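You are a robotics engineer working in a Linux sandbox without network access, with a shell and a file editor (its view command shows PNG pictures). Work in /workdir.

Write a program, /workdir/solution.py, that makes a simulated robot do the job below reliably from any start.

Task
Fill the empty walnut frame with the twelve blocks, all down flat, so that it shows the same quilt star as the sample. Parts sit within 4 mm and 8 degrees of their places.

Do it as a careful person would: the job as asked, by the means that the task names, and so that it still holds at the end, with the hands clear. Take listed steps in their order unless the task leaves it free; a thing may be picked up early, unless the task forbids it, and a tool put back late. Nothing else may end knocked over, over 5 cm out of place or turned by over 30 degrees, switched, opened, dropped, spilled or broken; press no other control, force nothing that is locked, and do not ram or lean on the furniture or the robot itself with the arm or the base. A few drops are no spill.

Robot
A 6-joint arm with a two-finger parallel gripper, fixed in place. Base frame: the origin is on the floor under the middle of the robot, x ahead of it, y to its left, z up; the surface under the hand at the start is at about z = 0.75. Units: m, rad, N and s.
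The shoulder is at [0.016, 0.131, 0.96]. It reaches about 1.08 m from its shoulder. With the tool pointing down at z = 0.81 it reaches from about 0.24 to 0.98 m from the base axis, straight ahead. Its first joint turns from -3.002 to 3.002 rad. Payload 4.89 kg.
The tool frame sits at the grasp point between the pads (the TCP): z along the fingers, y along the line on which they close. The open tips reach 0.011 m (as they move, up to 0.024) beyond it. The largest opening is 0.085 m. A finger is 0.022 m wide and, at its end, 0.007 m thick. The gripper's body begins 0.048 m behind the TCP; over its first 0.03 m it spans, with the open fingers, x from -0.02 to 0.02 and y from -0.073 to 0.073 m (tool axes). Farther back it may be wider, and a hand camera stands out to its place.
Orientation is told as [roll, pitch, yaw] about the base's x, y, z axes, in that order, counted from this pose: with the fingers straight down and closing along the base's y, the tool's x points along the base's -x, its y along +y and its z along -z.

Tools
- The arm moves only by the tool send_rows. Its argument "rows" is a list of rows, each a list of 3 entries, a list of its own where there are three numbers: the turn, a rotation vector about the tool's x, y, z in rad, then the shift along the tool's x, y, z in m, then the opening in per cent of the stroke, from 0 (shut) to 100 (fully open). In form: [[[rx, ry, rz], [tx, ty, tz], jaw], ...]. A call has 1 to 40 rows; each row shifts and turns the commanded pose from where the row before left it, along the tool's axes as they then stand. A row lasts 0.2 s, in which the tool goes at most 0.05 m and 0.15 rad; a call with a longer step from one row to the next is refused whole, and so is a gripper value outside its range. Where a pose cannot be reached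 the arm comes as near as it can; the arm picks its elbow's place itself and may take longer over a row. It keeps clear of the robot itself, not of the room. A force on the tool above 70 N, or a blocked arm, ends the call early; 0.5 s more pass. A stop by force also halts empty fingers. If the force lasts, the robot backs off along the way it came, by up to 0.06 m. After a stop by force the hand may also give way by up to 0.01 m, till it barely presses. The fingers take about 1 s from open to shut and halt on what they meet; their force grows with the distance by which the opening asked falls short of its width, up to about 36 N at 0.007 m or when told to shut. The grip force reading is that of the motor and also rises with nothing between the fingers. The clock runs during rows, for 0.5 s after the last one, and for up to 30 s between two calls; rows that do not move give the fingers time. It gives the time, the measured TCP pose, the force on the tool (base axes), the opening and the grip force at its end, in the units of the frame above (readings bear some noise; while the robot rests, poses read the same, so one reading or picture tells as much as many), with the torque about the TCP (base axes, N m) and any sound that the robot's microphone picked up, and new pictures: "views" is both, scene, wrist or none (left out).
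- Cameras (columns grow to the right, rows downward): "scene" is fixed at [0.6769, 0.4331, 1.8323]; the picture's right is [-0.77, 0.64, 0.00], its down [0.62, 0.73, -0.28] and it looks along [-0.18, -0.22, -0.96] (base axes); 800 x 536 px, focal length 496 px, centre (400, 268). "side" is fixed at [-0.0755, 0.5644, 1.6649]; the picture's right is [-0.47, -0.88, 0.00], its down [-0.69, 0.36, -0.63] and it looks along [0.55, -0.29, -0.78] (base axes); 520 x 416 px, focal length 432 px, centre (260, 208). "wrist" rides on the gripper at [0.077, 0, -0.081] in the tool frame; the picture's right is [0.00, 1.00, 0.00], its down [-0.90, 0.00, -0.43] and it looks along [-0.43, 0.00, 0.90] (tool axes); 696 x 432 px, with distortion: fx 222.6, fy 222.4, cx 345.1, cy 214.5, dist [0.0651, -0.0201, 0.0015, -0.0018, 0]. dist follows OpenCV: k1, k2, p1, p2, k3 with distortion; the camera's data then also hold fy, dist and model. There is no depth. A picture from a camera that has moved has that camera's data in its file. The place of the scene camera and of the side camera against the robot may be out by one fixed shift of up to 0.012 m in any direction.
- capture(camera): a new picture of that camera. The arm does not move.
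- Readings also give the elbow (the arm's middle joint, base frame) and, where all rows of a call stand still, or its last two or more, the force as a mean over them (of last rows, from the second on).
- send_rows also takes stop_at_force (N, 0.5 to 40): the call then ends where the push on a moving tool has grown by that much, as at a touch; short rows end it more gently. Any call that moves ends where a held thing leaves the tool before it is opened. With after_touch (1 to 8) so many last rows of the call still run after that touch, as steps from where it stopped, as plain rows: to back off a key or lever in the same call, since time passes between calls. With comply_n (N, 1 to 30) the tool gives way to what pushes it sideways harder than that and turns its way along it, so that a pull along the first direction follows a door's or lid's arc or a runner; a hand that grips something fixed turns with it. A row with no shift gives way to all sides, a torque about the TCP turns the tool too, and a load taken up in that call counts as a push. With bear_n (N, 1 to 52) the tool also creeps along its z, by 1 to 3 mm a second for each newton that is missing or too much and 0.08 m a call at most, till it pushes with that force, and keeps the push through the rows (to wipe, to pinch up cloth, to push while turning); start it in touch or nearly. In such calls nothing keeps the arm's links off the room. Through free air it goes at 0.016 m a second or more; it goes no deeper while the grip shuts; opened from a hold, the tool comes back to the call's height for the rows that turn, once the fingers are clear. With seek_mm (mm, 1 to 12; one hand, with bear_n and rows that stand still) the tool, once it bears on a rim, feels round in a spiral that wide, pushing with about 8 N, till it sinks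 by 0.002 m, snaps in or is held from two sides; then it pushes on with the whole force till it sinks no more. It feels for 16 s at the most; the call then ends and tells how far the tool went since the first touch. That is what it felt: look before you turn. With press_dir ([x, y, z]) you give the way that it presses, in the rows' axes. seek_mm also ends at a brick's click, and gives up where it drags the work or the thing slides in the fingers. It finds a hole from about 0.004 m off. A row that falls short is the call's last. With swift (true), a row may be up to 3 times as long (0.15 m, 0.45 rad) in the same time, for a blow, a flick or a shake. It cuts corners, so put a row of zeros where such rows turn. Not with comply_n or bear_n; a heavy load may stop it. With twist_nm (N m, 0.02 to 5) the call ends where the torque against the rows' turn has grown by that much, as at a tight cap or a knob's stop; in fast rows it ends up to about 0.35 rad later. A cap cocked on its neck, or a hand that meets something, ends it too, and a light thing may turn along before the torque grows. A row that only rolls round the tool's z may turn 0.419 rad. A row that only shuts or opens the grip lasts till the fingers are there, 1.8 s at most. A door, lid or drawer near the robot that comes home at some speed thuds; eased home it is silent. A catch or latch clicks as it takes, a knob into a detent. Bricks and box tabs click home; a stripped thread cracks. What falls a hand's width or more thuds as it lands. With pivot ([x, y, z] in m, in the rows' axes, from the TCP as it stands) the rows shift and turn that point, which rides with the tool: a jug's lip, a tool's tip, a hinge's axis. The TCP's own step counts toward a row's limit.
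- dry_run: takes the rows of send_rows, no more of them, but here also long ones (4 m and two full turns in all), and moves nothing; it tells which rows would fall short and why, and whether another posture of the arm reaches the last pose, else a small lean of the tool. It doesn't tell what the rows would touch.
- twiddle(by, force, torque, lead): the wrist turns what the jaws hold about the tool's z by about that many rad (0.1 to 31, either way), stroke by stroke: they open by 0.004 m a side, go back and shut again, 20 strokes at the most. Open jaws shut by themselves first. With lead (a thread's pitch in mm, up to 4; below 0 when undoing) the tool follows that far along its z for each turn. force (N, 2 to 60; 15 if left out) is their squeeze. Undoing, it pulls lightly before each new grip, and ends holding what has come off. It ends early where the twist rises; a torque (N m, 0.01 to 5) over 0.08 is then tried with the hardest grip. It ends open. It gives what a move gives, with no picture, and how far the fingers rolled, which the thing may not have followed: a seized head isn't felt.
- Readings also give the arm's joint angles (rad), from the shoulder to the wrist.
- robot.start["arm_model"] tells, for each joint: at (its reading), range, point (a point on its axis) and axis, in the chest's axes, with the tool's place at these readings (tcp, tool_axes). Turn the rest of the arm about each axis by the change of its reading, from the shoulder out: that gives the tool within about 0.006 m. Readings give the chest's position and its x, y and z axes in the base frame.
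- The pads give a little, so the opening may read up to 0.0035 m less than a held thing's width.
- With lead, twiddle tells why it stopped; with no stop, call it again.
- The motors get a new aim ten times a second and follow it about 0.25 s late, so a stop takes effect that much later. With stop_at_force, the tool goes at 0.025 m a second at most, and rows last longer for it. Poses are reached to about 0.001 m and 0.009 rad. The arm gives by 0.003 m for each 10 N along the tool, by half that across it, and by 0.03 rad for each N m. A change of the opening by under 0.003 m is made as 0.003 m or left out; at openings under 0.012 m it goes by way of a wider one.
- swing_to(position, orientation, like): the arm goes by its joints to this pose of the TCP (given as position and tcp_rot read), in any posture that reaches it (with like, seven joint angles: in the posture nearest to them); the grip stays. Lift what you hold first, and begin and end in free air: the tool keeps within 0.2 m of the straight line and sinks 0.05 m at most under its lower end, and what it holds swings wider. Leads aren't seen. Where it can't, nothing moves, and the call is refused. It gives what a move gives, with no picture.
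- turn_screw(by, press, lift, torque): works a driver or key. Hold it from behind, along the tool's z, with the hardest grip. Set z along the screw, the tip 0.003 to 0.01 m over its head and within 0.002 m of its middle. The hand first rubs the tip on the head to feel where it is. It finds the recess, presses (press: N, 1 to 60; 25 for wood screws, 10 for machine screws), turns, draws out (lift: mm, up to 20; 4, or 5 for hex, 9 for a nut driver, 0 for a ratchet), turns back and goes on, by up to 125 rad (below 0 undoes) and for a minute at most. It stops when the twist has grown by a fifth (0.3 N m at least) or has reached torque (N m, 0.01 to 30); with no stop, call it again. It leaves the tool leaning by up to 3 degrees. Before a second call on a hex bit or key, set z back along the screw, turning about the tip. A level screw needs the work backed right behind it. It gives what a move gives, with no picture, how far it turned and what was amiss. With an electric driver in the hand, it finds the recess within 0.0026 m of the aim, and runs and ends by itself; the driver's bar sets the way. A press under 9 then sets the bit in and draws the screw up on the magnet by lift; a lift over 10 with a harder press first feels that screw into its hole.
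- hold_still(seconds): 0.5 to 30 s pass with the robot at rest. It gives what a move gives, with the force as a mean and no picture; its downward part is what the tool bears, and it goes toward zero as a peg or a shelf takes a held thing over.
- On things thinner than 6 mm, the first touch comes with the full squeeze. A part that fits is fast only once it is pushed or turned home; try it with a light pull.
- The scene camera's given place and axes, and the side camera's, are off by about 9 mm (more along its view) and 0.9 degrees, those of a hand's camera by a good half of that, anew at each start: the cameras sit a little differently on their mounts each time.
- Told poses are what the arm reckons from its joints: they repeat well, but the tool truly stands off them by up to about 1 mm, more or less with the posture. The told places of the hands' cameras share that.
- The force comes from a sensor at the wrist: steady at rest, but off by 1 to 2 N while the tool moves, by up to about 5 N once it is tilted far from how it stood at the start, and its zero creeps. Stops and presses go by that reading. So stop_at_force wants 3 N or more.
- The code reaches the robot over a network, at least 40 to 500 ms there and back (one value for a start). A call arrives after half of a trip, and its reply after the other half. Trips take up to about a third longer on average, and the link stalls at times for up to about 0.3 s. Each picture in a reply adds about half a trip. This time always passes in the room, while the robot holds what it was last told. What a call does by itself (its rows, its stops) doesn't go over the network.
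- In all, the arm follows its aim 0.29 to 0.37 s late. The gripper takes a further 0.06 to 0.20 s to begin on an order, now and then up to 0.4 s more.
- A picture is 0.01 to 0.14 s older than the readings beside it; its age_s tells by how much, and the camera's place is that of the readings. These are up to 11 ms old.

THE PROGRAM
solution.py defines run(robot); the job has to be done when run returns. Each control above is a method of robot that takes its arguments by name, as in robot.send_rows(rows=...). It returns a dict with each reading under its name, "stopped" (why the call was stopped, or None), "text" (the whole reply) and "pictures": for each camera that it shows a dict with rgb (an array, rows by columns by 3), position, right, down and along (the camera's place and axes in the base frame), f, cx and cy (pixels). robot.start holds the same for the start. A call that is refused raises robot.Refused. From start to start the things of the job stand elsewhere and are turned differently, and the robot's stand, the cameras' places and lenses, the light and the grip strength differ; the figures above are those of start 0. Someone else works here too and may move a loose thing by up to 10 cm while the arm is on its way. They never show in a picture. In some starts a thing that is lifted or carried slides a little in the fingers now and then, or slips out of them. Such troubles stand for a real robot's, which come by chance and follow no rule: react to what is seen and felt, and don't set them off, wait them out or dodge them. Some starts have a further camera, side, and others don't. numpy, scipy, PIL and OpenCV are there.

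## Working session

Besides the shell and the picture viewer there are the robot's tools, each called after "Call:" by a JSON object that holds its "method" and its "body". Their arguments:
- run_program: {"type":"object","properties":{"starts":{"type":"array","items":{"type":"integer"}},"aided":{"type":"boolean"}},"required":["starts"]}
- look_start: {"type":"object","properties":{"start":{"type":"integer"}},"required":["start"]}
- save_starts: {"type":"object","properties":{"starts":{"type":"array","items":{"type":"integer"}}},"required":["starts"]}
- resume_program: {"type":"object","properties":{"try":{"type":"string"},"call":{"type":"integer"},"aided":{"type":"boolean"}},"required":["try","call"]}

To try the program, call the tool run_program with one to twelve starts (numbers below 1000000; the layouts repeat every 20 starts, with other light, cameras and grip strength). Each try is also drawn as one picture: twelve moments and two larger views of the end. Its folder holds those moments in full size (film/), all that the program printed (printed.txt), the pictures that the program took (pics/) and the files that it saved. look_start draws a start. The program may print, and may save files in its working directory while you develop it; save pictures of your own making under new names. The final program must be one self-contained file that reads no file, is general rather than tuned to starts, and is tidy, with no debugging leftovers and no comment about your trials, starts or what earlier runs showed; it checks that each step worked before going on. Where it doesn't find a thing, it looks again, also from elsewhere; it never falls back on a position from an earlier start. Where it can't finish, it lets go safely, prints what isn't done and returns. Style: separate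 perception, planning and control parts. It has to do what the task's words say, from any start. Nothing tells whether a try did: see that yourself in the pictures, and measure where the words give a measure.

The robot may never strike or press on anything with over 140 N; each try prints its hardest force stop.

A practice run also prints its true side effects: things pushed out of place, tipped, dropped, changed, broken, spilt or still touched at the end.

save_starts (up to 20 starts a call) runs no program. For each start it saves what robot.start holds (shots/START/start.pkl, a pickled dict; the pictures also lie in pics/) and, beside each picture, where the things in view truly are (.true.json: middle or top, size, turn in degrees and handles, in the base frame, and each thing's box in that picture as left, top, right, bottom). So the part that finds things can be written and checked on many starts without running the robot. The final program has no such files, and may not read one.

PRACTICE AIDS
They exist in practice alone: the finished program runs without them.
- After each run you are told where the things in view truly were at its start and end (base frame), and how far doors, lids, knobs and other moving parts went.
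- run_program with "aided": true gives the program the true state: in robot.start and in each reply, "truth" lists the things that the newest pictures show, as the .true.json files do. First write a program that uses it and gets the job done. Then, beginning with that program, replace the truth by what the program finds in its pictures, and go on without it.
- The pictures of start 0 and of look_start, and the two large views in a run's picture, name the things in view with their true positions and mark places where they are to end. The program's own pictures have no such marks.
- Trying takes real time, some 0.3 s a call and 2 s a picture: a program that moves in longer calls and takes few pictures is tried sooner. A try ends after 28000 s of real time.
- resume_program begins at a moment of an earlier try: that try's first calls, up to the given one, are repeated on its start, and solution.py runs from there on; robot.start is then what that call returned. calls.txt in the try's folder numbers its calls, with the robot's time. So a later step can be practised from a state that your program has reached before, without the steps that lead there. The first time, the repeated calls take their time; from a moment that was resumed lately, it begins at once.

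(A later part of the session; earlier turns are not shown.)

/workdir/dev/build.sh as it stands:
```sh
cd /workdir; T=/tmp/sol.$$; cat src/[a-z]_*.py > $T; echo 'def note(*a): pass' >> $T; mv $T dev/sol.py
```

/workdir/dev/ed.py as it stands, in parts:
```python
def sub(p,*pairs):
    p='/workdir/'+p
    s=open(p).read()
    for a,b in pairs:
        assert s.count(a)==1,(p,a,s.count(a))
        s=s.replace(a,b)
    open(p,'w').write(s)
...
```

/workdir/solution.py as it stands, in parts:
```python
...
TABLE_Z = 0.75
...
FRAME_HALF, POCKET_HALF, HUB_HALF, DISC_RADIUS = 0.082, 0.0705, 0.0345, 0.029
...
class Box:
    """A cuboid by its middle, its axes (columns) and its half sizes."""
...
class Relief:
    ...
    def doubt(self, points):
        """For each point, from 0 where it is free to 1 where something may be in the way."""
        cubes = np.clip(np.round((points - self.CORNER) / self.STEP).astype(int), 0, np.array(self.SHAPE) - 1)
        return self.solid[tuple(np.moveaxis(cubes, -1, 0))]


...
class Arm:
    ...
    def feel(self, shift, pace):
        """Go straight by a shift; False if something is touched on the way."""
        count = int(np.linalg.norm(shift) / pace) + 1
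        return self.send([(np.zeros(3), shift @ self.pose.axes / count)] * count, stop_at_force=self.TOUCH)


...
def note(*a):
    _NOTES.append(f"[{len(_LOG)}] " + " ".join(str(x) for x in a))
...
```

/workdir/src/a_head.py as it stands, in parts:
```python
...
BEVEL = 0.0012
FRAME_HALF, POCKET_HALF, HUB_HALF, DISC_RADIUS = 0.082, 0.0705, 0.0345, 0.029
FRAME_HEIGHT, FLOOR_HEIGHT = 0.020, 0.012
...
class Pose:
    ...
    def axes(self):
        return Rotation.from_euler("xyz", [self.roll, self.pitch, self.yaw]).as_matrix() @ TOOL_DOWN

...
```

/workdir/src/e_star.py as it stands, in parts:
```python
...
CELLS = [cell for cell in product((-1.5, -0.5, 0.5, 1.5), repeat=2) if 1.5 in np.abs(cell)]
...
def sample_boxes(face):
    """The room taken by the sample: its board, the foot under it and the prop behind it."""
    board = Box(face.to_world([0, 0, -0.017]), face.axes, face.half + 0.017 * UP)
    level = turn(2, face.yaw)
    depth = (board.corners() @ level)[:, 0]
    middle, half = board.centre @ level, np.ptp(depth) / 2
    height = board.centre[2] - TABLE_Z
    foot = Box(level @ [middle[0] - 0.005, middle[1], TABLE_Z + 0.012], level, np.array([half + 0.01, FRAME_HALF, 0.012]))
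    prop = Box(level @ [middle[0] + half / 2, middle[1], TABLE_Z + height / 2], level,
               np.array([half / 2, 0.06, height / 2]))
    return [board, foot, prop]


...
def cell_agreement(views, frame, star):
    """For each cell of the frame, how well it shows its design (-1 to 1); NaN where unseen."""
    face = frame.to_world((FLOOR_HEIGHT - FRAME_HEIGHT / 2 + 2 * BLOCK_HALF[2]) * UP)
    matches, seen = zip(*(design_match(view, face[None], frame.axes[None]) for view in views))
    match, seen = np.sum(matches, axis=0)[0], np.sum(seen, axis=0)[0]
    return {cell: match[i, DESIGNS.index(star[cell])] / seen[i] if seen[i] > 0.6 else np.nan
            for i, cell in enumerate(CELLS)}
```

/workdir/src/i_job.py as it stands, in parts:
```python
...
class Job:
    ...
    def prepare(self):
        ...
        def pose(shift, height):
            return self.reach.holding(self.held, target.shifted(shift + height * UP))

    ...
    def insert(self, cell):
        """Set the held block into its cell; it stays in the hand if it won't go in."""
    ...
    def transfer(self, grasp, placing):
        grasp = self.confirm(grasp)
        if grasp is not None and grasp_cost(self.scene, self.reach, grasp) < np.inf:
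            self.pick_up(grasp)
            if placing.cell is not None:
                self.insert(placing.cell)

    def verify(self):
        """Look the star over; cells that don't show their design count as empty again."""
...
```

```bash
cd /workdir; cat src/g_plan.py src/h_arm.py
```

```text
# ======================================================================================
# Planning
# ======================================================================================

CAMERA = np.array([0.077, 0.0, -0.081])
WIDE, NARROW = 0.048, 0.041
LOOK_BACK = 0.07
DETOUR = 1.5
BITES = ((0.0115, 0.8, 0.0), (0.017, 0.45, 0.01), (0.007, 0.9, 0.8))  # depth, least squareness to the face, cost
CARRY_Z = TABLE_Z + FLOOR_HEIGHT + 3 * BLOCK_HALF[2] + 0.007
SQUARE_TURNS = Rotation.create_group("O").as_matrix()


class Reach:
    """What the arm can reach, from the joint axes that it reports."""
    TWIST_LIMIT = 2.85

    def __init__(self, start):
        model, chest = start["arm_model"], np.array(start["chest axes"])
        point, axis = np.array(model["point"]), np.array(model["axis"])
        wrist = point[6] + axis[6] * ((point[5] - point[6]) @ axis[6])
        upper, fore, self.knuckle = (np.linalg.norm(np.cross(a - b, axis[1]))
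                                     for a, b in ((point[1], point[3]), (point[3], point[4]), (point[4], wrist)))
        self.span = upper + fore
        self.base = start["chest position"] + point[0] @ chest
        self.offset = (wrist - point[0]) @ axis[1]
        self.tool = np.linalg.norm(model["tcp"] - wrist)

    def posture(self, position, axes):
        """The first and the last joint's angles, and by how much the arm could still stretch."""
        wrist = position - self.tool * axes[:, 2] - self.base
        heading = np.arctan2(wrist[1], wrist[0]) - np.arcsin(min(self.offset / np.hypot(*wrist[:2]), 1))
        across = np.array([-np.sin(heading), np.cos(heading), 0])
        ahead = unit(np.cross(axes[:, 2], across))
        slack = self.span - np.linalg.norm(wrist - self.knuckle * ahead - self.offset * across)
        return heading, np.arctan2(ahead @ axes[:, 1], -ahead @ axes[:, 0]), slack

    def pose(self, position, axes):
        """That tool pose, with its yaw wound the way the wrist has to turn."""
        roll, pitch, yaw = Rotation.from_matrix(axes @ TOOL_DOWN).as_euler("xyz")
        heading, twist, _ = self.posture(position, axes)
        return Pose(position, heading - twist + wrap(yaw - heading + twist), pitch, roll)

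    def holding(self, held, target):
        """The tool pose that puts a held block at a target."""
        axes = target.axes @ held.axes.T
        return self.pose(target.centre - axes @ held.centre, axes)

    def strain(self, pose):
        """0 for an easy pose, rising towards the limits and infinite beyond them."""
        heading, twist, slack = self.posture(pose.position, pose.axes)
        twist = abs(heading - pose.yaw + wrap(twist - heading + pose.yaw))
        if slack < 0.007 or twist > self.TWIST_LIMIT:
            return np.inf
        return 15 * max(0.025 - slack, 0) + max(twist - 2.6, 0)

    def bearing(self, point):
        return np.arctan2(*(point - self.base)[1::-1])

    def looking(self, target, distance, yaw=0.0, lean=0.0):
        """A pose that shows a point clear of the fingers, leaning outwards as far as it has to."""
        outward = turn(2, self.bearing(target))
        for extra in np.arange(0, 0.9, 0.1):
            axes = outward @ turn(1, -extra) @ outward.T @ turn(2, yaw) @ turn(1, -lean) @ TOOL_DOWN
            pose = self.pose(target - axes @ (distance * unit(np.array([-0.2, 0, 1])) + CAMERA), axes)
            if self.strain(pose) < 0.1:
                break
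        return pose


@dataclass
class Scene:
    """What is known of the table.

    `ground` spans the part of it that is in use, `balked` holds the tool poses at which
    the hand met something, and `to_look_at` the places where a block was lost sight of.
    """
    frame: Box = None
    sample: list = field(default_factory=list)
    star: dict = field(default_factory=dict)
    loose: list = field(default_factory=list)
    filled: set = field(default_factory=set)
    relief: Relief = field(default_factory=Relief)
    ground: list = field(default_factory=list)
    balked: list = field(default_factory=list)
    to_look_at: list = field(default_factory=list)

    def seated_blocks(self, frame=None):
        return [seated(frame or self.frame, cell, self.star[cell]) for cell in self.filled]

    def obstacles(self, but=None):
        boxes = [self.frame, *self.seated_blocks(), *self.loose]
        boxes += [replace(box, half=box.half + 0.008) for box in self.sample]
        return [box for box in boxes if box is not None and box is not but]

    def missing(self, colour):
        """How many blocks of a colour are neither in the frame nor known to lie about."""
        wanted = sum(design[0] == colour for cell, design in self.star.items() if cell not in self.filled)
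        return wanted - sum(block.colour == colour for block in self.loose)

    def add_block(self, block):
        """Note a block that has been found, which may be sitting in a cell of its design."""
        for cell in set(CELLS) - self.filled:
            place = seated(self.frame, cell, self.star[cell]).twin_like(block)
            if (place.colour == block.colour and np.abs(place.centre - block.centre).max() < 0.0025
                    and np.sum(place.axes * block.axes) > 2.99):
                self.filled.add(cell)
                return
        self.loose.append(block)

    def forget(self, block):
        """Drop what is known of a block and have its place looked at."""
        self.loose.remove(block)
        self.to_look_at.append(block.centre)

    def empty_neighbours(self, cell):
        return [other for other in CELLS
                if other not in self.filled and np.abs(np.subtract(cell, other)).sum() == 1]

    def open_cells(self, colour):
        """Empty cells for a colour, but none that would leave no room for a finger by a corner."""
        return [cell for cell, design in self.star.items() if design[0] == colour and cell not in self.filled
                and not any(is_corner(other) and len(self.empty_neighbours(other)) == 1
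                            for other in self.empty_neighbours(cell))]


def is_corner(cell):
    return abs(cell[0]) == abs(cell[1])


@lru_cache
def hand_points(opening, spacing):
    """Points on the gripper, its camera and the wrist, in the tool frame; dense on the pads."""
    boxes = hand_boxes(opening) + [Box(CAMERA + [0.006, 0, -0.016], np.eye(3), np.full(3, 0.024)),
                                   Box(np.array([0, 0, -0.23]), np.eye(3), np.array([0.045, 0.045, 0.075]))]
    return np.concatenate([box.skin(spacing * (1 if i < 2 else 2 if i < 6 else 4)) for i, box in enumerate(boxes)])


def clearance(points, boxes):
    """The least distance of points from the table and from the boxes, up to 0.02."""
    gap = min(points[:, 2].min() - TABLE_Z, 0.02)
    for box in boxes:
        near = points[np.abs(points - box.centre).max(1) < np.linalg.norm(box.half) + 0.02]
        if len(near):
            gap = min(gap, box.distance(near).min())
    return gap


def hand_cost(scene, reach, poses, opening, obstacles):
    """What speaks against the hand being at these poses; infinite if it can't be."""
    strain = max(reach.strain(pose) for pose in poses)
    if strain == np.inf:
        return np.inf
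    points = np.concatenate([pose.position + hand_points(opening, 0.005) @ pose.axes.T for pose in poses])
    gap = clearance(points, obstacles)
    if gap < 0.0005:
        return np.inf
    return strain + np.interp(gap, [0.0005, 0.002, 0.005], [1.2, 0.18, 0]) + 0.2 * np.sqrt(scene.relief.doubt(points).sum())


def plan_looks(scene, reach, place, swings, yaw):
    """Poses that show a place from sides swung round it, beginning at the end nearer to a yaw."""
    def cost(option):
        return 8 * option[0] + hand_cost(scene, reach, [option[1].shifted(-0.015 * UP)], WIDE, scene.obstacles())

    poses = []
    for swing in swings:
        options = [(distance - 0.2 * lean, reach.looking(place, distance, reach.bearing(place) + swing, lean))
                   for distance, lean in product((0.19, 0.23, 0.27, 0.33), (0.3, 0.0))]
        poses.append(min(options, key=cost)[1])
    return poses[::-1] if yaw > poses[1].yaw else poses


# ---- taking a block and putting it down ----------------------------------------------

@dataclass
class Grasp:
    block: Block
    held: Block
    pose: Pose
    opening: float
    cost: float

    @property
    def shows_block(self):
        """Whether one look from just above this grasp is enough to measure the block."""
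        eye = self.pose.backed(LOOK_BACK).position + self.pose.axes @ CAMERA
        return self.block.lies_flat and unit(eye - self.block.centre)[2] > 0.75


@dataclass
class Placing:
    """Where a held block is to go: into a cell, or without one onto a free spot of the table."""
    cell: tuple
    target: Block
    cost: float


def grasps(reach, block):
    """Ways to take a block by two opposite sides: shallow enough for the frame, deep, or by a pinch."""
    for index, sign, lean in product((0, 1), (1, -1), np.radians(np.arange(-60, 61, 10))):
        across = sign * block.axes[:, index]
        if abs(across[2]) > 0.65:
            continue
        down = unit(across * across[2] - UP)
        axes = np.column_stack([np.cross(across, down), across, down]) @ turn(1, lean)
        for face, (bite, least_facing, cost) in product((1 - index, 2), BITES):
            facing = -block.axes[:, face] @ axes[:, 2]
            normal, facing = block.axes[:, face] * np.sign(facing), abs(facing)
            if facing < least_facing:
                continue
            aim = block.centre + (BLOCK_HALF[face] - bite / 2) * normal
            depth = (bite / 2 - PAD_HALF_WIDTH * abs(normal @ axes[:, 0])) / facing - finger_reach(2 * BLOCK_HALF[0])
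            pose = reach.pose(aim + depth * axes[:, 2], axes)
            for opening, extra in ((WIDE, 0.0), (NARROW, 0.1)):
                yield Grasp(block, in_hand(block, pose), pose, opening, cost + extra + 1.5 * abs(lean))


def grasp_cost(scene, reach, grasp):
    """What speaks against a grasp where the block lies, such as a like one that was balked."""
    cost = hand_cost(scene, reach, [grasp.pose.backed(distance) for distance in (0, 0.02, 0.045, LOOK_BACK)],
                     grasp.opening, scene.obstacles(but=grasp.block))
    for pose in scene.balked:
        if np.linalg.norm(pose.position - grasp.pose.position) < 0.03:
            alike = np.sum(pose.axes * grasp.pose.axes, axis=0)
            same_sides, same_approach = abs(alike[1]) > 0.8, alike[2] > 0.97
            cost += 0.3 * same_sides + 0.3 * same_approach + 0.4 * (same_sides and same_approach)
    return cost


def lifting_way(scene, reach, grasp):
    """The direction in which to lift: straight up, or towards the robot from under something."""
    def cost(slant):
        way = UP + slant * back
        poses = [grasp.pose.shifted(rise * way) for rise in (0.012, 0.024, 0.036)]
        load = np.concatenate([carried(grasp.held, pose).skin(0.006) for pose in poses])
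        others = scene.obstacles(but=grasp.block)
        return (0.4 * slant + min(hand_cost(scene, reach, poses, NARROW, others), 5) + (clearance(load, others) < 0)
                + 0.2 * np.sqrt(scene.relief.doubt(load).sum()))

    back = unit((reach.base - grasp.pose.position) * [1, 1, 0])
    return unit(UP + min((0, 0.4, 0.8, 1.4), key=cost) * back)


def hovering(target):
    return target.shifted(max(CARRY_Z - target.centre[2], 0) * UP)


def cell_placing(scene, reach, held, cells):
    """The best cell for a held block, with the fingers across the channel, or None."""
    options = []
    for cell in cells:
        for target in seated(scene.frame, cell, scene.star[cell]).lookalikes():
            if target.axes[2, 2] * held.axes[2, 2] > -0.75:
                continue
            poses = [reach.holding(held, place) for place in (target, hovering(target))]
            front, across = (scene.frame.axes.T @ poses[0].axes)[:2, :2].T
            if not is_corner(cell) and np.abs(across).argmax() != np.abs(cell).argmax():
                continue
            cost = hand_cost(scene, reach, poses, NARROW, scene.obstacles()) + 0.1 * (front @ cell > 0)
            options.append(Placing(cell, target, cost))
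    return min((option for option in options if option.cost < np.inf), key=lambda option: option.cost, default=None)


def free_spots(scene, reach):
    """Some bare places among those where blocks and frame have lain, the roomiest first."""
    hull = cv2.convexHull(np.array(scene.ground, np.float32)[:, :2] * 1000)
    x, y = (np.arange(low, high, 0.015) for low, high in zip(hull.min((0, 1)) / 1000, hull.max((0, 1)) / 1000))
    spots = lattice(x, y, [TABLE_Z + BLOCK_HALF[2]])
    inset = np.array([cv2.pointPolygonTest(hull, tuple(spot[:2] * 1000), True) for spot in spots]) / 1000
    room = np.min([box.distance(spots) for box in scene.obstacles()], axis=0)
    around = spots[:, None] + lattice(*[np.linspace(-0.028, 0.028, 7)] * 2, [0.0])
    cost = 30 * np.maximum(0.06 - room, 0) + 25 * np.maximum(0.02 - inset, 0) + 40 * scene.relief.doubt(around).mean(1)
    cost += 2 * scene.frame.distance(spots) + 10 * np.maximum(np.linalg.norm(spots - reach.base, axis=1) - 0.8, 0)
    for box in scene.sample:
        cost += 10 * np.maximum(0.15 - box.distance(spots), 0)
    for pose in scene.balked:
        cost += np.linalg.norm(spots - pose.position, axis=1) < 0.06
    return [spots[i] for i in np.argsort(cost) if room[i] > 0.028 and inset[i] >= 0][::4]


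def table_placing(scene, reach, held, spots, yaw):
    """The best way to lay a held block on one of the spots with the wrist near a yaw, or None.

    It is laid on the slant, so that the wrist can take it again from all four sides.
    """
    rests = [axes for axes in SQUARE_TURNS if axes[2] @ held.axes[2] < -0.45]
    for spot in spots:
        options, slant = [], turn(2, reach.posture(spot, TOOL_DOWN)[0] + QUARTER / 2)
        for axes in rests:
            centre = np.r_[spot[:2], TABLE_Z + np.abs(axes[2]) @ BLOCK_HALF]
            target = replace(held, centre=centre, axes=slant @ axes, studied=False)
            poses = [reach.holding(held, place) for place in (target, hovering(target))]
            cost = hand_cost(scene, reach, poses + [poses[0].backed(LOOK_BACK)], WIDE, scene.obstacles())
            cost += DETOUR * (1 if target.lies_flat else 3) + 0.05 * abs(poses[0].yaw - yaw)
            options.append(Placing(None, target, cost))
        best = min(options, key=lambda option: option.cost)
        if best.cost < np.inf:
            return best
    return None


def turn_of(scene, block):
    """How late a block's turn is: first those that lie askew, then the corners; None if not yet."""
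    cells = scene.open_cells(block.colour)
    if not block.lies_flat:
        return -6 - 20 * (block.centre[2] - TABLE_Z)
    if cells:
        return scene.frame.distance(block.centre) - 0.6 * any(map(is_corner, cells))
    in_the_way = any(scene.open_cells(other.colour) and other.distance(block.centre) < 0.04 for other in scene.loose)
    return 3 if in_the_way else None


def plan_transfer(scene, reach):
    """The easiest next (grasp, placing), or None.

    A block that can't go straight into a cell is first laid down where it is easy to take.
    """
    turns = [(turn_of(scene, block), block) for block in scene.loose]
    candidates = [(late + grasp.cost, grasp) for late, block in turns if late is not None
                  for grasp in grasps(reach, block)]
    spots, best, least = free_spots(scene, reach)[:5], None, np.inf
    for cost, grasp in sorted(candidates, key=lambda candidate: candidate[0]):
        if cost < least:
            cost += grasp_cost(scene, reach, grasp)
        if cost >= least:
            continue
        block = grasp.block
        rest = replace(scene, loose=[other for other in scene.loose if other is not block])
        placing = cell_placing(rest, reach, grasp.held, scene.open_cells(block.colour) if block.lies_flat else [])
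        if (placing is None or placing.cost > DETOUR) and cost + DETOUR < least:
            placing = table_placing(rest, reach, grasp.held, spots, grasp.pose.yaw) or placing
        if placing is not None:
            cost += placing.cost + 0.03 * abs(reach.holding(grasp.held, placing.target).yaw - grasp.pose.yaw)
            if cost < least:
                best, least = (grasp, placing), cost
    return best


def seating_shifts(scene, cell, tool):
    """Where a block enters its cell and where it ends, both from the cell's middle.

    It enters towards an empty neighbour and ends drawn away from it, leaving that one more room.
    """
    ways = [scene.frame.axes[:, :2] @ np.subtract(other, cell) for other in scene.empty_neighbours(cell)]
    if len(ways) == 2 and not is_corner(cell):
    entry = sum((0.003 * way for way in ways if abs(way @ tool.axes[:, 1]) < 0.5), np.zeros(3))
    return entry, -(0.001 if is_corner(cell) else 0.0015) * sum(ways, np.zeros(3))


# ---- paths ---------------------------------------------------------------------------

def plan_path(scene, reach, start, goal, held):
    """Poses that lead to the goal as low as is safe, so that a block that slips falls little."""
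    load = [] if held is None else [held.skin(0.017)]
    shape = np.concatenate([hand_points(WIDE, 0.008), *load])
    obstacles = scene.obstacles()

    def raised(pose, rise):
        for share in np.linspace(0, 1, 6):
            lifted = pose.shifted(rise * unit(UP + share * unit((reach.base - pose.position) * [1, 1, 0])))
            if reach.strain(lifted) < np.inf:
                break
        return lifted

    def path_for(rise, first, last):
        a, b = raised(start, rise), raised(goal, rise)
        early, late = a.towards(b, first).position, a.towards(b, last).position
        return [a, replace(a, position=early), replace(b, position=late), b, goal]

    def cost_of(path):
        steps = [step for a, b in zip([start] + path, path) for step in a.steps_to(b, 0.025, 0.25)]
        beyond = sum(reach.strain(step) == np.inf for step in steps)
        points = np.concatenate([step.position + shape @ step.axes.T for step in steps])
        doubt = scene.relief.doubt(points).sum() / len(shape)
        return 5 * beyond + 1000 * max(0.004 - clearance(points, obstacles), 0) + doubt

    best, least = None, np.inf
    for rise, (first, last) in product((0, 0.02, 0.05, 0.09, 0.14, 0.2), ((0, 1), (0.6, 1), (0, 0.4))):
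        cost = 3 * rise + 0.04 * (last - first < 1)
        if cost < least:
            path = path_for(rise, first, last)
            cost += cost_of(path)
            if cost < least:
                best, least = path, cost
    return best


# ======================================================================================
# Control
# ======================================================================================

class Trouble(Exception):
    """A step has not worked."""


class Arm:
    """Moves the tool by rows that are reckoned from its measured pose."""
    STROKE, SQUEEZE, TOUCH = 0.085, 0.021, 4.0
    TURN_SLACK = np.radians(0.45)
    STILL = (np.zeros(3), np.zeros(3))

    def __init__(self, robot):
        self.robot, self.reading = robot, robot.start
        self.opening = min(self.width, self.STROKE)
        self.mount, self.gains = np.zeros(6), np.ones(3)

    @property
    def pose(self):
        roll, pitch, yaw = self.reading["tcp_rot"]
        wound = self.reading["joint angles"][0] - self.reading["joint angles"][-1]
        return Pose(np.array(self.reading["position"]), wound + wrap(yaw - wound), pitch, roll)

    @property
    def width(self):
        return self.reading["gripper_width"]

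    @property
    def holds_block(self):
        return self.opening == self.SQUEEZE and abs(self.width - 2 * BLOCK_HALF[0]) < 0.003

    def send(self, steps, **options):
        """Run (turn, shift) steps; False if they were stopped."""
        rows = [[spin.tolist(), shift.tolist(), 100 * self.opening / self.STROKE] for spin, shift in steps]
        for first in range(0, len(rows), 40):
            try:
                self.reading = self.robot.send_rows(rows=rows[first:first + 40], **options)
            except self.robot.Refused as refusal:
                raise Trouble(f"a move was refused: {refusal}") from refusal
            if self.reading["stopped"]:
                return False
        return True

    def look(self):
        self.send([self.STILL], views="wrist")
        return View(self.reading["pictures"]["wrist"], self.pose, self.width, self.mount, self.gains)

    def grip(self, opening):
        self.opening = opening
        self.send([self.STILL])

    def follow(self, path, pace=0.035):
        """Go through poses in free air, pausing at each; False unless it got to the last."""
        steps, here = [], self.pose
        for goal in path:
            if np.abs(goal.vector - here.vector).max() > 1e-6:
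                poses = [here, *here.steps_to(goal, pace, 0.13)]
                steps += [a.offset_to(b) for a, b in zip(poses, poses[1:])] + [self.STILL]
            here = goal
        went = self.send(steps)
        spin, shift = self.pose.offset_to(path[-1])
        return went and np.linalg.norm(shift) < 0.012 and np.linalg.norm(spin) < 0.06

    def align(self, goal, slack):
        """Close a small gap to a pose until it is within the slack along the tool's axes."""
        for gain in (1.0, 0.8, 0.8, 0.6, 0.6):
            spin, shift = self.pose.offset_to(goal)
            spin = spin * (np.abs(spin) > self.TURN_SLACK)
            if not spin.any() and (np.abs(shift) < slack).all():
                break
            count = int(max(np.linalg.norm(shift) / 0.01, np.linalg.norm(spin) / 0.1)) + 1
            went = self.send([(gain * spin / count, gain * shift / count)] * count)
            if not went or np.linalg.norm(self.reading["force"]) > 3 * self.TOUCH:
                return False
        return True

    def feel(self, shift, pace):
        """Go straight by a shift; False if something is touched on the way."""
        count = int(np.linalg.norm(shift) / pace) + 1
        return self.send([(np.zeros(3), shift @ self.pose.axes / count)] * count, stop_at_force=self.TOUCH)
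```

```bash
cd /workdir; cat src/i_job.py; cat dev/stage.sh dev/z_dev.py
```

```text
# ======================================================================================
# The job
# ======================================================================================

class Job:
    MOST_STEPS, MOST_SETBACKS = 90, 6
    SURVEY = ((0.11, -0.3, -1.5), (-0.04, -0.24, 0.0), (-0.04, 0.22, 0.0), (0.09, 0.2, 1.5))
    SEARCH_OFFSETS = ((0, 0), (0.05, -0.3), (0, 0.25), (-0.08, -0.15), (0.1, -0.15), (0.1, 0.15), (-0.1, 0.1),
                      (0, -0.45), (0.15, 0), (0, 0.01), (0.1, -0.35), (-0.05, 0.3))

    def __init__(self, robot):
        self.start = robot.start
        self.arm, self.reach, self.scene = Arm(robot), Reach(robot.start), Scene()
        self.held = None
        self.search_offsets = list(self.SEARCH_OFFSETS)

    # ---- moving and looking ----

    def check_hold(self):
        if self.held is not None and not self.arm.holds_block:
            raise Trouble(f"a {self.held.colour} block has slipped from the fingers")

    def head_for(self, goal):
        """Go to a pose round what is in the way; False if the arm doesn't get there."""
        for _ in range(2):
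            arrived = self.arm.follow(plan_path(self.scene, self.reach, self.arm.pose, goal, self.held))
            self.check_hold()
            if arrived:
                return True
            if self.arm.reading["stopped"]:
                self.arm.follow([self.arm.pose.shifted(0.06 * UP)], 0.02)
                break
        note("not there", self.arm.reading["stopped"], goal)
        return False

    def travel(self, goal):
        if not self.head_for(goal):
            self.scene.balked.append(goal.backed(-LOOK_BACK))
            raise Trouble("the arm has not got where it was sent")

    def look_from(self, pose):
        """A view from that pose, or from as near to it as the arm gets."""
        self.head_for(pose)
        return self.arm.look()

    def look_at(self, target, distance, yaw=0.0, lean=0.0):
        return self.look_from(self.reach.looking(target, distance, yaw, lean))

    # ---- getting to know the table ----

    def hiders(self, frame):
        load = [] if self.held is None else [carried(self.held, self.arm.pose)]
        return [*self.scene.seated_blocks(frame), *self.scene.loose, *load]

    def track_frame(self, view):
        """Follow the frame in a view, however far it has been moved; False if it isn't seen."""
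        last = self.scene.frame
        frame, agreement = fit_frame(view, last, self.hiders)
        if agreement < 0.6:
            spotted = spot_frame(view)[1]
            if spotted is not None:
                yaw = last.yaw + wrap(spotted.yaw - last.yaw, QUARTER)
                frame, agreement = fit_frame(view, frame_box(*spotted.centre[:2], yaw), self.hiders)
        note("track", round(agreement, 2), (frame.centre[:2] * 1e3).round(1), round(np.degrees(frame.yaw), 2))
        if agreement >= 0.6:
            self.scene.frame = frame
        return agreement >= 0.6

    def views_for_frame(self, guesses):
        """Views of the guessed places and then of the whole table, for as long as they are asked for."""
        for place in [*guesses, *lattice([0.6, 0.8], [0.3, 0.0, 0.6, -0.3], [TABLE_Z])]:
            yield self.look_at(place, 0.32)
        raise Trouble("the frame is not to be seen")

    def find_frame(self):
        next(filter(self.track_frame, self.views_for_frame([self.scene.frame.centre])))

    def calibrate_camera(self):
        """Find the frame and, from views around it, how the hand's camera sits and how it tints."""
        def take(view):
            sighting = sight_frame(view)
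            if sighting:
                self.scene.frame = sighting[0]
                views.append(view)
                sightings.append(sighting)
                self.arm.gains = balance_colours(views, self.scene.frame)
            return sighting

        spotted = [spot_frame(View(picture)) for name, picture in self.start["pictures"].items() if name != "wrist"]
        guesses = [frame.centre for match, frame in sorted(spotted, key=lambda spot: -spot[0]) if match > 0.2]
        for extra in (0.0, 0.01, 0.025, 0.04):
            views, sightings = [], []
            next(filter(take, self.views_for_frame(guesses)))
            self.scene.relief.add(views, [self.scene.frame])
            for aside, distance, yaw in ((0, 0.19, 1.5), (0.055, 0.165, 0), (-0.055, 0.165, 0), (0, 0.19, -1.5)):
                take(self.look_at(self.scene.frame.centre + [0, aside, 0], distance + extra, yaw + 5 * extra))
            if len(views) >= 4:
                mount, frame, agreement = calibrate(views, sightings)
                note("cal", len(views), round(agreement, 2))
                if agreement > 0.6:
                    self.arm.mount, self.scene.frame = mount, frame
                    return views
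            guesses = [self.scene.frame.centre]
        raise Trouble("the views of the frame do not agree")

    def study_sample(self, views):
        """Look at the sample from several sides until its star can be read."""
        near, looks = spot_sample(views, self.scene.frame), []
        for swing in (-0.6, 0.0, -1.1, 0.5, -0.3, 1.0, -0.8, 0.2):
            looks.insert(0, self.look_at(near, 0.29, self.reach.bearing(near) + swing, 0.45))
            near = spot_sample(looks, self.scene.frame)
            reading = read_sample(looks[:2], near) if len(looks) > 1 else None
            if reading:
                self.scene.sample, self.scene.star = sample_boxes(reading[0]), reading[1]
                return looks
        raise Trouble("the sample can't be read")

    def note_flat_blocks(self, views):
        """Add the missing blocks that lie flat in these views."""
        scene = self.scene
        for colour in COLOURS:
            if scene.missing(colour) > 0:
                found = find_flat_blocks(views, colour, scene.frame.centre, scene.obstacles())
                scene.loose += found[:scene.missing(colour)]

    def prepare(self):
        scene = self.scene
        self.arm.grip(WIDE)
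        views = self.calibrate_camera()
        views += [self.look_at(scene.frame.centre + [x, y, 0], 0.33, yaw) for x, y, yaw in self.SURVEY]
        views += self.study_sample(views)
        self.note_flat_blocks(views)
        scene.ground += [*scene.frame.corners(), *(block.centre for block in scene.loose)]
        scene.relief.add(views, [scene.frame, *scene.loose])

    def recheck_seated(self, views):
        """Take a block that has been pushed along the channel for a loose one."""
        scene = self.scene
        for cell in [cell for cell in scene.filled if scene.empty_neighbours(cell)]:
            ways = np.subtract(scene.empty_neighbours(cell), cell) @ scene.frame.axes[:, :2].T
            place = seated(scene.frame, cell, scene.star[cell])
            block = fit_flat_block(views, place.colour, place.centre)
            note("recheck", cell, ((block.centre - place.centre) * 1e3).round(1), is_sure(views, block))
            if max(ways @ (block.centre - place.centre)) > 0.003 and is_sure(views, block):
                scene.filled.remove(cell)
                scene.loose.append(replace(block, studied=True))

    def look_around(self, place):
        """Look at a place from three sides, or six, and note the missing blocks there, however they lie."""
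        scene, views = self.scene, []
        for swings in ((-1.4, 0.0, 1.4), (-2.3, 0.7, 2.3)):
            views += [self.look_from(pose) for pose in plan_looks(scene, self.reach, place, swings, self.arm.pose.yaw)]
            if scene.frame.distance(place) < 0.1 and len(views) == 3:
                if not any(map(self.track_frame, views)):
                    self.find_frame()
                self.recheck_seated(views)
            for colour in COLOURS:
                while scene.missing(colour) > 0:
                    block = find_block_near(views, colour, place, [*scene.loose, *scene.seated_blocks()], scene.sample)
                    note("around", place.round(3), colour, block and (block.centre.round(4), block.axes[2].round(2)))
                    if block is None:
                        break
                    scene.add_block(block)
            self.note_flat_blocks(views)
            if not any(map(scene.missing, COLOURS)):
                return

    def search(self):
        """Nothing can be done with what is known, so look afresh at the table."""
        scene = self.scene
        if not any(map(scene.missing, COLOURS)):
            scene.forget(scene.loose[0])
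        else:
            scene.to_look_at.append(scene.frame.centre + [*self.search_offsets[0], 0])
        self.search_offsets.pop(0)

    # ---- one block ----

    def confirm(self, grasp):
        """Go to just above a grasp and fit it to the block as it lies now; None if that needs a look around."""
        block = grasp.block
        if grasp.shows_block or block.studied:
            self.arm.grip(grasp.opening)
            self.travel(grasp.pose.backed(LOOK_BACK))
        if grasp.shows_block:
            view = self.arm.look()
            seen = fit_flat_block([view], block.colour, block.centre).twin_like(block)
            if is_sure([view], seen):
                block.centre, block.axes = seen.centre, seen.axes
                return replace(grasp, pose=self.reach.holding(grasp.held, block))
            note("unsure", block.colour, block.studied, block_evidence(view, seen).round(2))
        if block.studied:
            return grasp
        self.scene.forget(block)
        return None

    def pick_up(self, grasp):
        """Go down by touch, take the block and lift it."""
        arm, scene, block = self.arm, self.scene, grasp.block
        above, near = grasp.pose.backed(LOOK_BACK), grasp.pose.backed(0.025)
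        way = lifting_way(scene, self.reach, grasp)
        if way[2] < 0.99: note("way", way.round(2))
        if (arm.align(above, 0.003) and arm.feel(near.position - arm.pose.position, 0.005)
                and arm.align(near, 0.0009) and arm.feel(grasp.pose.position - near.position, 0.003)):
            arm.grip(arm.SQUEEZE)
        if not arm.holds_block:
            note("missed", arm.width, arm.reading["stopped"], (arm.pose.offset_to(grasp.pose)[1] * 1e3).round(1))
            scene.balked.append(grasp.pose)
            scene.forget(block)
            arm.grip(grasp.opening)
            arm.follow([above], 0.02)
            raise Trouble(f"the fingers have not got hold of a {block.colour} block")
        scene.loose.remove(block)
        if block.lies_flat:
            scene.ground.append(block.centre)
        self.held = replace(grasp.held, centre=in_hand(block, arm.pose).centre * [1, 0, 1])
        self.lift(way, max(CARRY_Z - block.centre[2], 0.02))

    def lift(self, way, rise):
        """Raise the held block by touch, drawing it out towards the robot if something is over it."""
        arm = self.arm
        height = arm.pose.position[2] + rise
        arm.follow([arm.pose.shifted(0.004 * UP)])
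        for _ in range(3):
            self.check_hold()
            if arm.feel(way * (height - arm.pose.position[2]) / way[2], 0.005):
                break
            self.check_hold()
            note("lift touched", arm.reading["force"])
            arm.follow([arm.pose.shifted(-0.003 * way)])
            arm.feel(0.015 * unit((self.reach.base - arm.pose.position) * [1, 1, 0]), 0.005)
        self.check_hold()

    def sits_firmly(self, view):
        """Measure how the block sits between the fingers; False if it isn't much as it was taken."""
        block, slid = fit_held_block(view, carried(self.held, view.tool))
        note("held", None if block is None else ((in_hand(block, view.tool).centre - self.held.centre) * 1e3).round(1), slid)
        if block is not None:
            self.held = in_hand(block, view.tool)
        return block is not None and not slid

    def let_go(self):
        self.arm.grip(WIDE)
        self.held = None
        self.arm.follow([self.arm.pose.backed(LOOK_BACK)], 0.02)

    def lower_into(self, cell, target, nudge):
        """Lower the held block into its cell by touch; True once it stands on the floor."""
        arm = self.arm
        entry, final = seating_shifts(self.scene, cell, arm.pose)

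        def pose(shift, height):
            return self.reach.holding(self.held, target.shifted(shift + height * UP))

        def sink(height):
            return arm.feel((pose(entry, height).position - arm.pose.position) * UP, 0.002)

        entry = entry + nudge * arm.pose.axes[:, 1]
        rim = FRAME_HEIGHT - FLOOR_HEIGHT
        for above, below, slack in ((CARRY_Z - target.centre[2], rim + 0.003, (0.0007, 0.0009, 0.002)),
                                    (rim + 0.003, 0.003, (0.0009, 0.0004, 0.001))):
            # A brush with the edge of the cell stops the arm once, but lets the block past.
            if not (arm.align(pose(entry, above), slack) and (sink(below) or (arm.holds_block and sink(below)))):
                note("balked at", (arm.pose.offset_to(pose(entry, 0))[1] * 1e3).round(1), arm.reading["torque"])
                return False
        note("in", (arm.pose.offset_to(pose(entry, 0))[1] * 1e3).round(1), arm.reading["force"])
        arm.feel(pose(final, 0.003).position - arm.pose.position, 0.002)
        touched = not arm.feel(-0.007 * UP, 0.0012)
        note("floor", touched, (arm.pose.offset_to(pose(final, 0))[1] * 1e3).round(1), arm.reading["force"])
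        return touched and arm.holds_block and abs(arm.pose.position[2] - pose(final, 0).position[2]) < 0.0025

    def check_cell(self, cell):
        """Count a cell as filled if it shows its design, or else have it looked at."""
        scene = self.scene
        view = self.arm.look()
        self.track_frame(view)
        note("placed", True, round(cell_agreement([view], scene.frame, scene.star)[cell], 2))
        if cell_agreement([view], scene.frame, scene.star)[cell] > 0.5:
            scene.filled.add(cell)
        else:
            scene.to_look_at.append(seated(scene.frame, cell, scene.star[cell]).centre)

    def insert(self, cell):
        """Set the held block into its cell; it stays in the hand if it won't go in."""
        arm, scene, nudges = self.arm, self.scene, [0, 0.0009, -0.0009, 0]
        for _ in range(7):
            placing = cell_placing(scene, self.reach, self.held, [cell])
            if not nudges:
                scene.to_look_at.append(seated(scene.frame, cell, scene.star[cell]).centre)
            if placing is None or not nudges:
                return
            self.travel(self.reach.holding(self.held, hovering(placing.target)))
            view = arm.look()
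            self.check_hold()
            if not self.sits_firmly(view):
                return
            if not self.track_frame(view):
                self.find_frame()
                continue
            target = seated(scene.frame, cell, scene.star[cell]).twin_like(placing.target)
            note("frame", ((target.centre - placing.target.centre) * 1e3).round(1))
            if np.linalg.norm(target.centre - placing.target.centre) > 0.008:
                continue
            if self.lower_into(cell, target, nudges.pop(0)):
                self.let_go()
                return self.check_cell(cell)
            self.check_hold()
            arm.follow([arm.pose.shifted((CARRY_Z - carried(self.held, arm.pose).centre[2]) * UP)], 0.02)
            self.check_hold()

    def lay_down(self):
        """Lay the held block on a free spot of the table."""
        arm, scene = self.arm, self.scene
        placing = table_placing(scene, self.reach, self.held, free_spots(scene, self.reach), arm.pose.yaw)
        if placing is None:
            raise Trouble("there is no free spot to lay a block down")
        hover, down = (self.reach.holding(self.held, place) for place in (hovering(placing.target), placing.target))
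        self.travel(hover)
        touched = not arm.feel(down.position - hover.position - 0.012 * UP, 0.0025)
        self.check_hold()
        note("laid", touched, placing.target.centre.round(3), placing.target.lies_flat, ((arm.pose.position - down.position) * 1e3).round(1))
        if not touched or arm.pose.position[2] > down.position[2] + 0.012:
            scene.balked.append(down)
            arm.follow([hover], 0.02)
            raise Trouble("the spot for laying a block down is not free")
        self.let_go()
        scene.loose.append(placing.target)

    # ---- the whole ----

    def transfer(self, grasp, placing):
        grasp = self.confirm(grasp)
        if grasp is not None and grasp_cost(self.scene, self.reach, grasp) < np.inf:
            self.pick_up(grasp)
            if placing.cell is not None:
                self.insert(placing.cell)

    def verify(self):
        """Look the star over; cells that don't show their design count as empty again."""
        scene = self.scene
        self.find_frame()
        views = [self.look_at(scene.frame.centre, 0.22, yaw) for yaw in (0.8, -0.8)]
        agreement = cell_agreement(views, scene.frame, scene.star)
        note("final", np.round(list(agreement.values()), 2))
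        scene.filled = {cell for cell in CELLS if agreement[cell] > 0.4}
        if len(scene.filled) < len(CELLS):
            scene.to_look_at.append(scene.frame.centre)
        return len(scene.filled) == len(CELLS)

    def step(self):
        """Do the next thing that is due; False when there is nothing more to do."""
        scene = self.scene
        if self.held is not None and self.arm.holds_block:
            self.lay_down()
        elif self.held is not None:
            scene.to_look_at.append(self.arm.pose.position)
            self.let_go()
        elif scene.to_look_at:
            self.look_around(np.r_[scene.to_look_at.pop()[:2], TABLE_Z + FRAME_HEIGHT])
        elif len(scene.filled) == len(CELLS):
            return not self.verify()
        elif (transfer := plan_transfer(scene, self.reach)) is not None:
            grasp, placing = transfer
            note("plan", grasp.block.colour, grasp.block.centre.round(3), placing.cell, np.round([grasp.pose.yaw, np.arccos(min(-grasp.pose.axes[2, 2], 1)), grasp.opening, placing.cost], 2))
            self.transfer(*transfer)
        elif self.search_offsets:
            self.search()
        else:
            return False
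        return True

    def fill(self):
        """Take step after step, and give up only after several setbacks in a row."""
        setbacks = 0
        for _ in range(self.MOST_STEPS):
            try:
                if not self.step():
                    return
                setbacks = 0
            except Trouble as trouble:
                note("trouble", trouble)
                setbacks += 1
                if setbacks > self.MOST_SETBACKS:
                    raise
                print(f"Trying again, as {trouble}.")

    def withdraw(self):
        """Set down what is still held and take the hand clear."""
        if self.held is not None:
            self.arm.feel((TABLE_Z - self.arm.pose.position[2]) * UP, 0.003)
            self.let_go()
        self.arm.follow([self.arm.pose.shifted(max(TABLE_Z + 0.15 - self.arm.pose.position[2], 0.01) * UP)])


def run(robot):
    job = Job(robot)
    try:
        job.prepare()
        note("prepared", [b.colour[0] for b in job.scene.loose], job.arm.mount.round(4), job.arm.gains.round(2))
        job.fill()
    except Trouble as trouble:
        print(f"Stopped, as {trouble}.")
    job.withdraw()
    left = len(CELLS) - len(job.scene.filled)
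    print(f"Not done: {left} of the twelve blocks are not in the frame." if left else "Done: the frame shows the star.")
cd /workdir; sh dev/build.sh; cat src/[a-z]_*.py dev/z_dev.py > solution.py


import pickle as _pickle, traceback as _tb, time as _time
_LOG, _NOTES = [], []
def note(*a):
    _NOTES.append(f"[{len(_LOG)}] " + " ".join(str(x) for x in a))
class _Proxy:
    def __init__(s, r):
        s.r, s.start, s.Refused = r, r.start, r.Refused
        s.keep('start', {}, r.start)
    def keep(s, n, k, l):
        d = dict(l); d['pictures'] = {c: {a: b for a, b in p.items() if a != 'rgb'} for c, p in l.get('pictures', {}).items()}
        _LOG.append((n, k, d))
    def __getattr__(s, n):
        def call(**k):
            l = getattr(s.r, n)(**k); s.keep(n, k, l); return l
        return call
_CASES = []
_fbn = find_block_near
def find_block_near(views, colour, place, others, sample):
    plain = lambda b: dict(vars(b))
    _CASES.append((len(_LOG), [v.told_eye for v in views], colour, place, [plain(b) for b in others], [plain(b) for b in sample]))
    return _fbn(views, colour, place, others, sample)
_HELD = []
_fhb = fit_held_block
def fit_held_block(view, expected):
    _HELD.append(dict(i=len(_LOG) - 1, exp=dict(vars(expected)), mount=np.r_[(view.eye - view.told_eye) @ view.told_axes, Rotation.from_matrix(view.told_axes.T @ view.axes).as_rotvec()]))
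    return _fhb(view, expected)
_run = run
def run(robot):
    t = _time.process_time()
    try:
        _run(_Proxy(robot))
    except Exception:
        note(_tb.format_exc()); print(_tb.format_exc()[-600:])
    note('cpu', round(_time.process_time() - t))
    _pickle.dump(_LOG, open('log.pkl', 'wb'))
    _pickle.dump(_CASES, open('cases.pkl', 'wb'))
    _pickle.dump(_HELD, open('held.pkl', 'wb'))
    open('notes.txt', 'w').write("\n".join(_NOTES) + "\n")
```

```bash
cd /workdir; cat dev/ed.py dev/build.sh; python3 - <<'EOF'
import sys; sys.path.insert(0,'dev')
from ed import *
sub('src/i_job.py',
("""        self.held = None
        self.search_offsets = list(self.SEARCH_OFFSETS)
""","""        self.held, self.verified = None, False
        self.search_offsets = list(self.SEARCH_OFFSETS)
"""),
("""        if len(scene.filled) < len(CELLS):
            scene.to_look_at.append(scene.frame.centre)
        return len(scene.filled) == len(CELLS)
""","""        self.verified = len(scene.filled) == len(CELLS)
        if not self.verified:
            scene.to_look_at.append(scene.frame.centre)
"""),
("""            return not self.verify()
""","""            self.verify()
"""),
("""        else:
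            return False
        return True

    def fill(self):
        \"\"\"Take step after step, and give up only after several setbacks in a row.\"\"\"
        setbacks = 0
""","""        else:
            return False
        return not self.verified

    def work(self):
        \"\"\"Take step after step, and give up only after several setbacks in a row.\"\"\"
        self.prepare()
        note("prepared", [b.colour[0] for b in self.scene.loose], self.arm.mount.round(4), self.arm.gains.round(2))
        setbacks = 0
"""),
("""        if cell_agreement([view], scene.frame, scene.star)[cell] > 0.5:""","""        if cell_agreement([view], scene.frame, scene.star)[cell] > 0.5:"""),
)
s=open('src/i_job.py').read()
i=s.index("\n\ndef run(robot):")
s=s[:i]+'''
    def report(self):
        scene = self.scene
        if self.verified:
            return "Done: the frame shows the sample's star."
        if not scene.star:
            return "Not done: no block has been put into the frame."
        left = [colour for cell, (colour, _) in scene.star.items() if cell not in scene.filled]
        if left:
            return f"Not done: these blocks are not in their places: {', '.join(sorted(left))}."
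        return "Not done: the blocks are in the frame, but the star has not been checked."


def run(robot):
    job = Job(robot)
    for phase in (job.work, job.withdraw):
        try:
            phase()
        except Exception as trouble:  # Whatever has gone wrong, the hand still has to let go.
            note(_tb.format_exc())
            print(f"Stopped: {trouble}.")
    print(job.report())
'''
open('src/i_job.py','w').write(s)
sub('src/e_star.py',
("""    foot = Box(level @ [middle[0] - 0.005, middle[1], TABLE_Z + 0.012], level, np.array([half + 0.01, FRAME_HALF, 0.012]))
""","""    foot = Box(level @ [middle[0] - 0.005, middle[1], TABLE_Z + 0.012], level,
               np.array([half + 0.01, FRAME_HALF, 0.012]))
"""))
sub('src/g_plan.py',
("""    return strain + np.interp(gap, [0.0005, 0.002, 0.005], [1.2, 0.18, 0]) + 0.2 * np.sqrt(scene.relief.doubt(points).sum())
""","""    tightness = np.interp(gap, [0.0005, 0.002, 0.005], [1.2, 0.18, 0])
    return strain + tightness + 0.2 * np.sqrt(scene.relief.doubt(points).sum())
"""))
EOF
cat > dev/final.sh <<'EOF'
cd /workdir; cat src/[a-z]_*.py | grep -v -E '^\s*(if way\[2\] < 0.99: )?note\(' > solution.py
EOF
sh dev/final.sh; grep -n "note(" solution.py; awk 'length>120{print FILENAME": "FNR": "length}' solution.py; python3 -c "import ast;ast.parse(open('solution.py').read())"; wc solution.py
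python3 - <<'EOF'
import ast,collections,re
src=open('/workdir/solution.py').read(); t=ast.parse(src)
names=collections.Counter(re.findall(r'[A-Za-z_]\w*',src))
for n in ast.walk(t):
    if isinstance(n,(ast.FunctionDef,ast.ClassDef)) and names[n.name]<2: print('unused def',n.name)
    if isinstance(n,ast.alias) and names[n.asname or n.name]<2: print('unused import',n.name)
    if isinstance(n,ast.Name) and isinstance(n.ctx,ast.Store) and names[n.id]<2: print('unused name',n.id,n.lineno)
for f in ast.walk(t):
    if isinstance(f,ast.FunctionDef):
        st={n.id for n in ast.walk(f) if isinstance(n,ast.Name) and isinstance(n.ctx,ast.Store)}|{a.arg for a in f.args.args}
        ld={n.id for n in ast.walk(f) if isinstance(n,ast.Name) and isinstance(n.ctx,ast.Load)}
        if st-ld-{'_','self'}: print(f.name,st-ld-{'_','self'})
EOF
tail -75 solution.py
```

```text
def sub(p,*pairs):
    p='/workdir/'+p
    s=open(p).read()
    for a,b in pairs:
        assert s.count(a)==1,(p,a,s.count(a))
        s=s.replace(a,b)
    open(p,'w').write(s)
def between(p,a,b,new):
    p='/workdir/'+p
    s=open(p).read(); i=s.index(a); j=s.index(b,i) if b else len(s)
    open(p,'w').write(s[:i]+new+s[j:])
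cd /workdir; T=/tmp/sol.$$; cat src/[a-z]_*.py > $T; echo 'def note(*a): pass' >> $T; mv $T dev/sol.py
 1834 10196 87651 solution.py
unused name POCKET_HALF 23
step {'grasp', 'placing'}

    def verify(self):
        """Look the star over; cells that don't show their design count as empty again."""
        scene = self.scene
        self.find_frame()
        views = [self.look_at(scene.frame.centre, 0.22, yaw) for yaw in (0.8, -0.8)]
        agreement = cell_agreement(views, scene.frame, scene.star)
        scene.filled = {cell for cell in CELLS if agreement[cell] > 0.4}
        self.verified = len(scene.filled) == len(CELLS)
        if not self.verified:
            scene.to_look_at.append(scene.frame.centre)

    def step(self):
        """Do the next thing that is due; False when there is nothing more to do."""
        scene = self.scene
        if self.held is not None and self.arm.holds_block:
            self.lay_down()
        elif self.held is not None:
            scene.to_look_at.append(self.arm.pose.position)
            self.let_go()
        elif scene.to_look_at:
            self.look_around(np.r_[scene.to_look_at.pop()[:2], TABLE_Z + FRAME_HEIGHT])
        elif len(scene.filled) == len(CELLS):
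            self.verify()
        elif (transfer := plan_transfer(scene, self.reach)) is not None:
            grasp, placing = transfer
            self.transfer(*transfer)
        elif self.search_offsets:
            self.search()
        else:
            return False
        return not self.verified

    def work(self):
        """Take step after step, and give up only after several setbacks in a row."""
        self.prepare()
        setbacks = 0
        for _ in range(self.MOST_STEPS):
            try:
                if not self.step():
                    return
                setbacks = 0
            except Trouble as trouble:
                setbacks += 1
                if setbacks > self.MOST_SETBACKS:
                    raise
                print(f"Trying again, as {trouble}.")

    def withdraw(self):
        """Set down what is still held and take the hand clear."""
        if self.held is not None:
            self.arm.feel((TABLE_Z - self.arm.pose.position[2]) * UP, 0.003)
            self.let_go()
        self.arm.follow([self.arm.pose.shifted(max(TABLE_Z + 0.15 - self.arm.pose.position[2], 0.01) * UP)])

    def report(self):
        scene = self.scene
        if self.verified:
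            return "Done: the frame shows the sample's star."
        if not scene.star:
            return "Not done: no block has been put into the frame."
        left = [colour for cell, (colour, _) in scene.star.items() if cell not in scene.filled]
        if left:
            return f"Not done: these blocks are not in their places: {', '.join(sorted(left))}."
        return "Not done: the blocks are in the frame, but the star has not been checked."


def run(robot):
    job = Job(robot)
    for phase in (job.work, job.withdraw):
        try:
            phase()
        except Exception as trouble:  # Whatever has gone wrong, the hand still has to let go.
            print(f"Stopped: {trouble}.")
    print(job.report())
```

```bash
cd /workdir; python3 - <<'EOF'
import sys; sys.path.insert(0,'dev')
from ed import *
sub('src/a_head.py',("FRAME_HALF, POCKET_HALF, HUB_HALF, DISC_RADIUS = 0.082, 0.0705, 0.0345, 0.029","FRAME_HALF, HUB_HALF, DISC_RADIUS = 0.082, 0.0345, 0.029"))
sub('src/i_job.py',
("""            grasp, placing = transfer
            note("plan", grasp.block.colour, grasp.block.centre.round(3), placing.cell, np.round([grasp.pose.yaw, np.arccos(min(-grasp.pose.axes[2, 2], 1)), grasp.opening, placing.cost], 2))
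""","""            note("plan", transfer[0].block.colour, transfer[0].block.centre.round(3), transfer[1].cell, np.round([transfer[0].pose.yaw, np.arccos(min(-transfer[0].pose.axes[2, 2], 1)), transfer[0].opening, transfer[1].cost], 2))
"""),
("""        if self.held is not None:
            self.arm.feel((TABLE_Z""","""        if self.arm.holds_block:
            self.arm.feel((TABLE_Z"""))
EOF
sh dev/final.sh; python3 -c "import solution"; rm -rf __pycache__; md5sum solution.py; ls runs | tail -3; ls runs/024_start99 | head -20
```

```text
83830371a86069b644794f7d2257c845  solution.py
024_start97
024_start98
024_start99
calls.txt
cases.pkl
film
film.png
held.pkl
log.pkl
notes.txt
pics
printed.txt
solution.py
```

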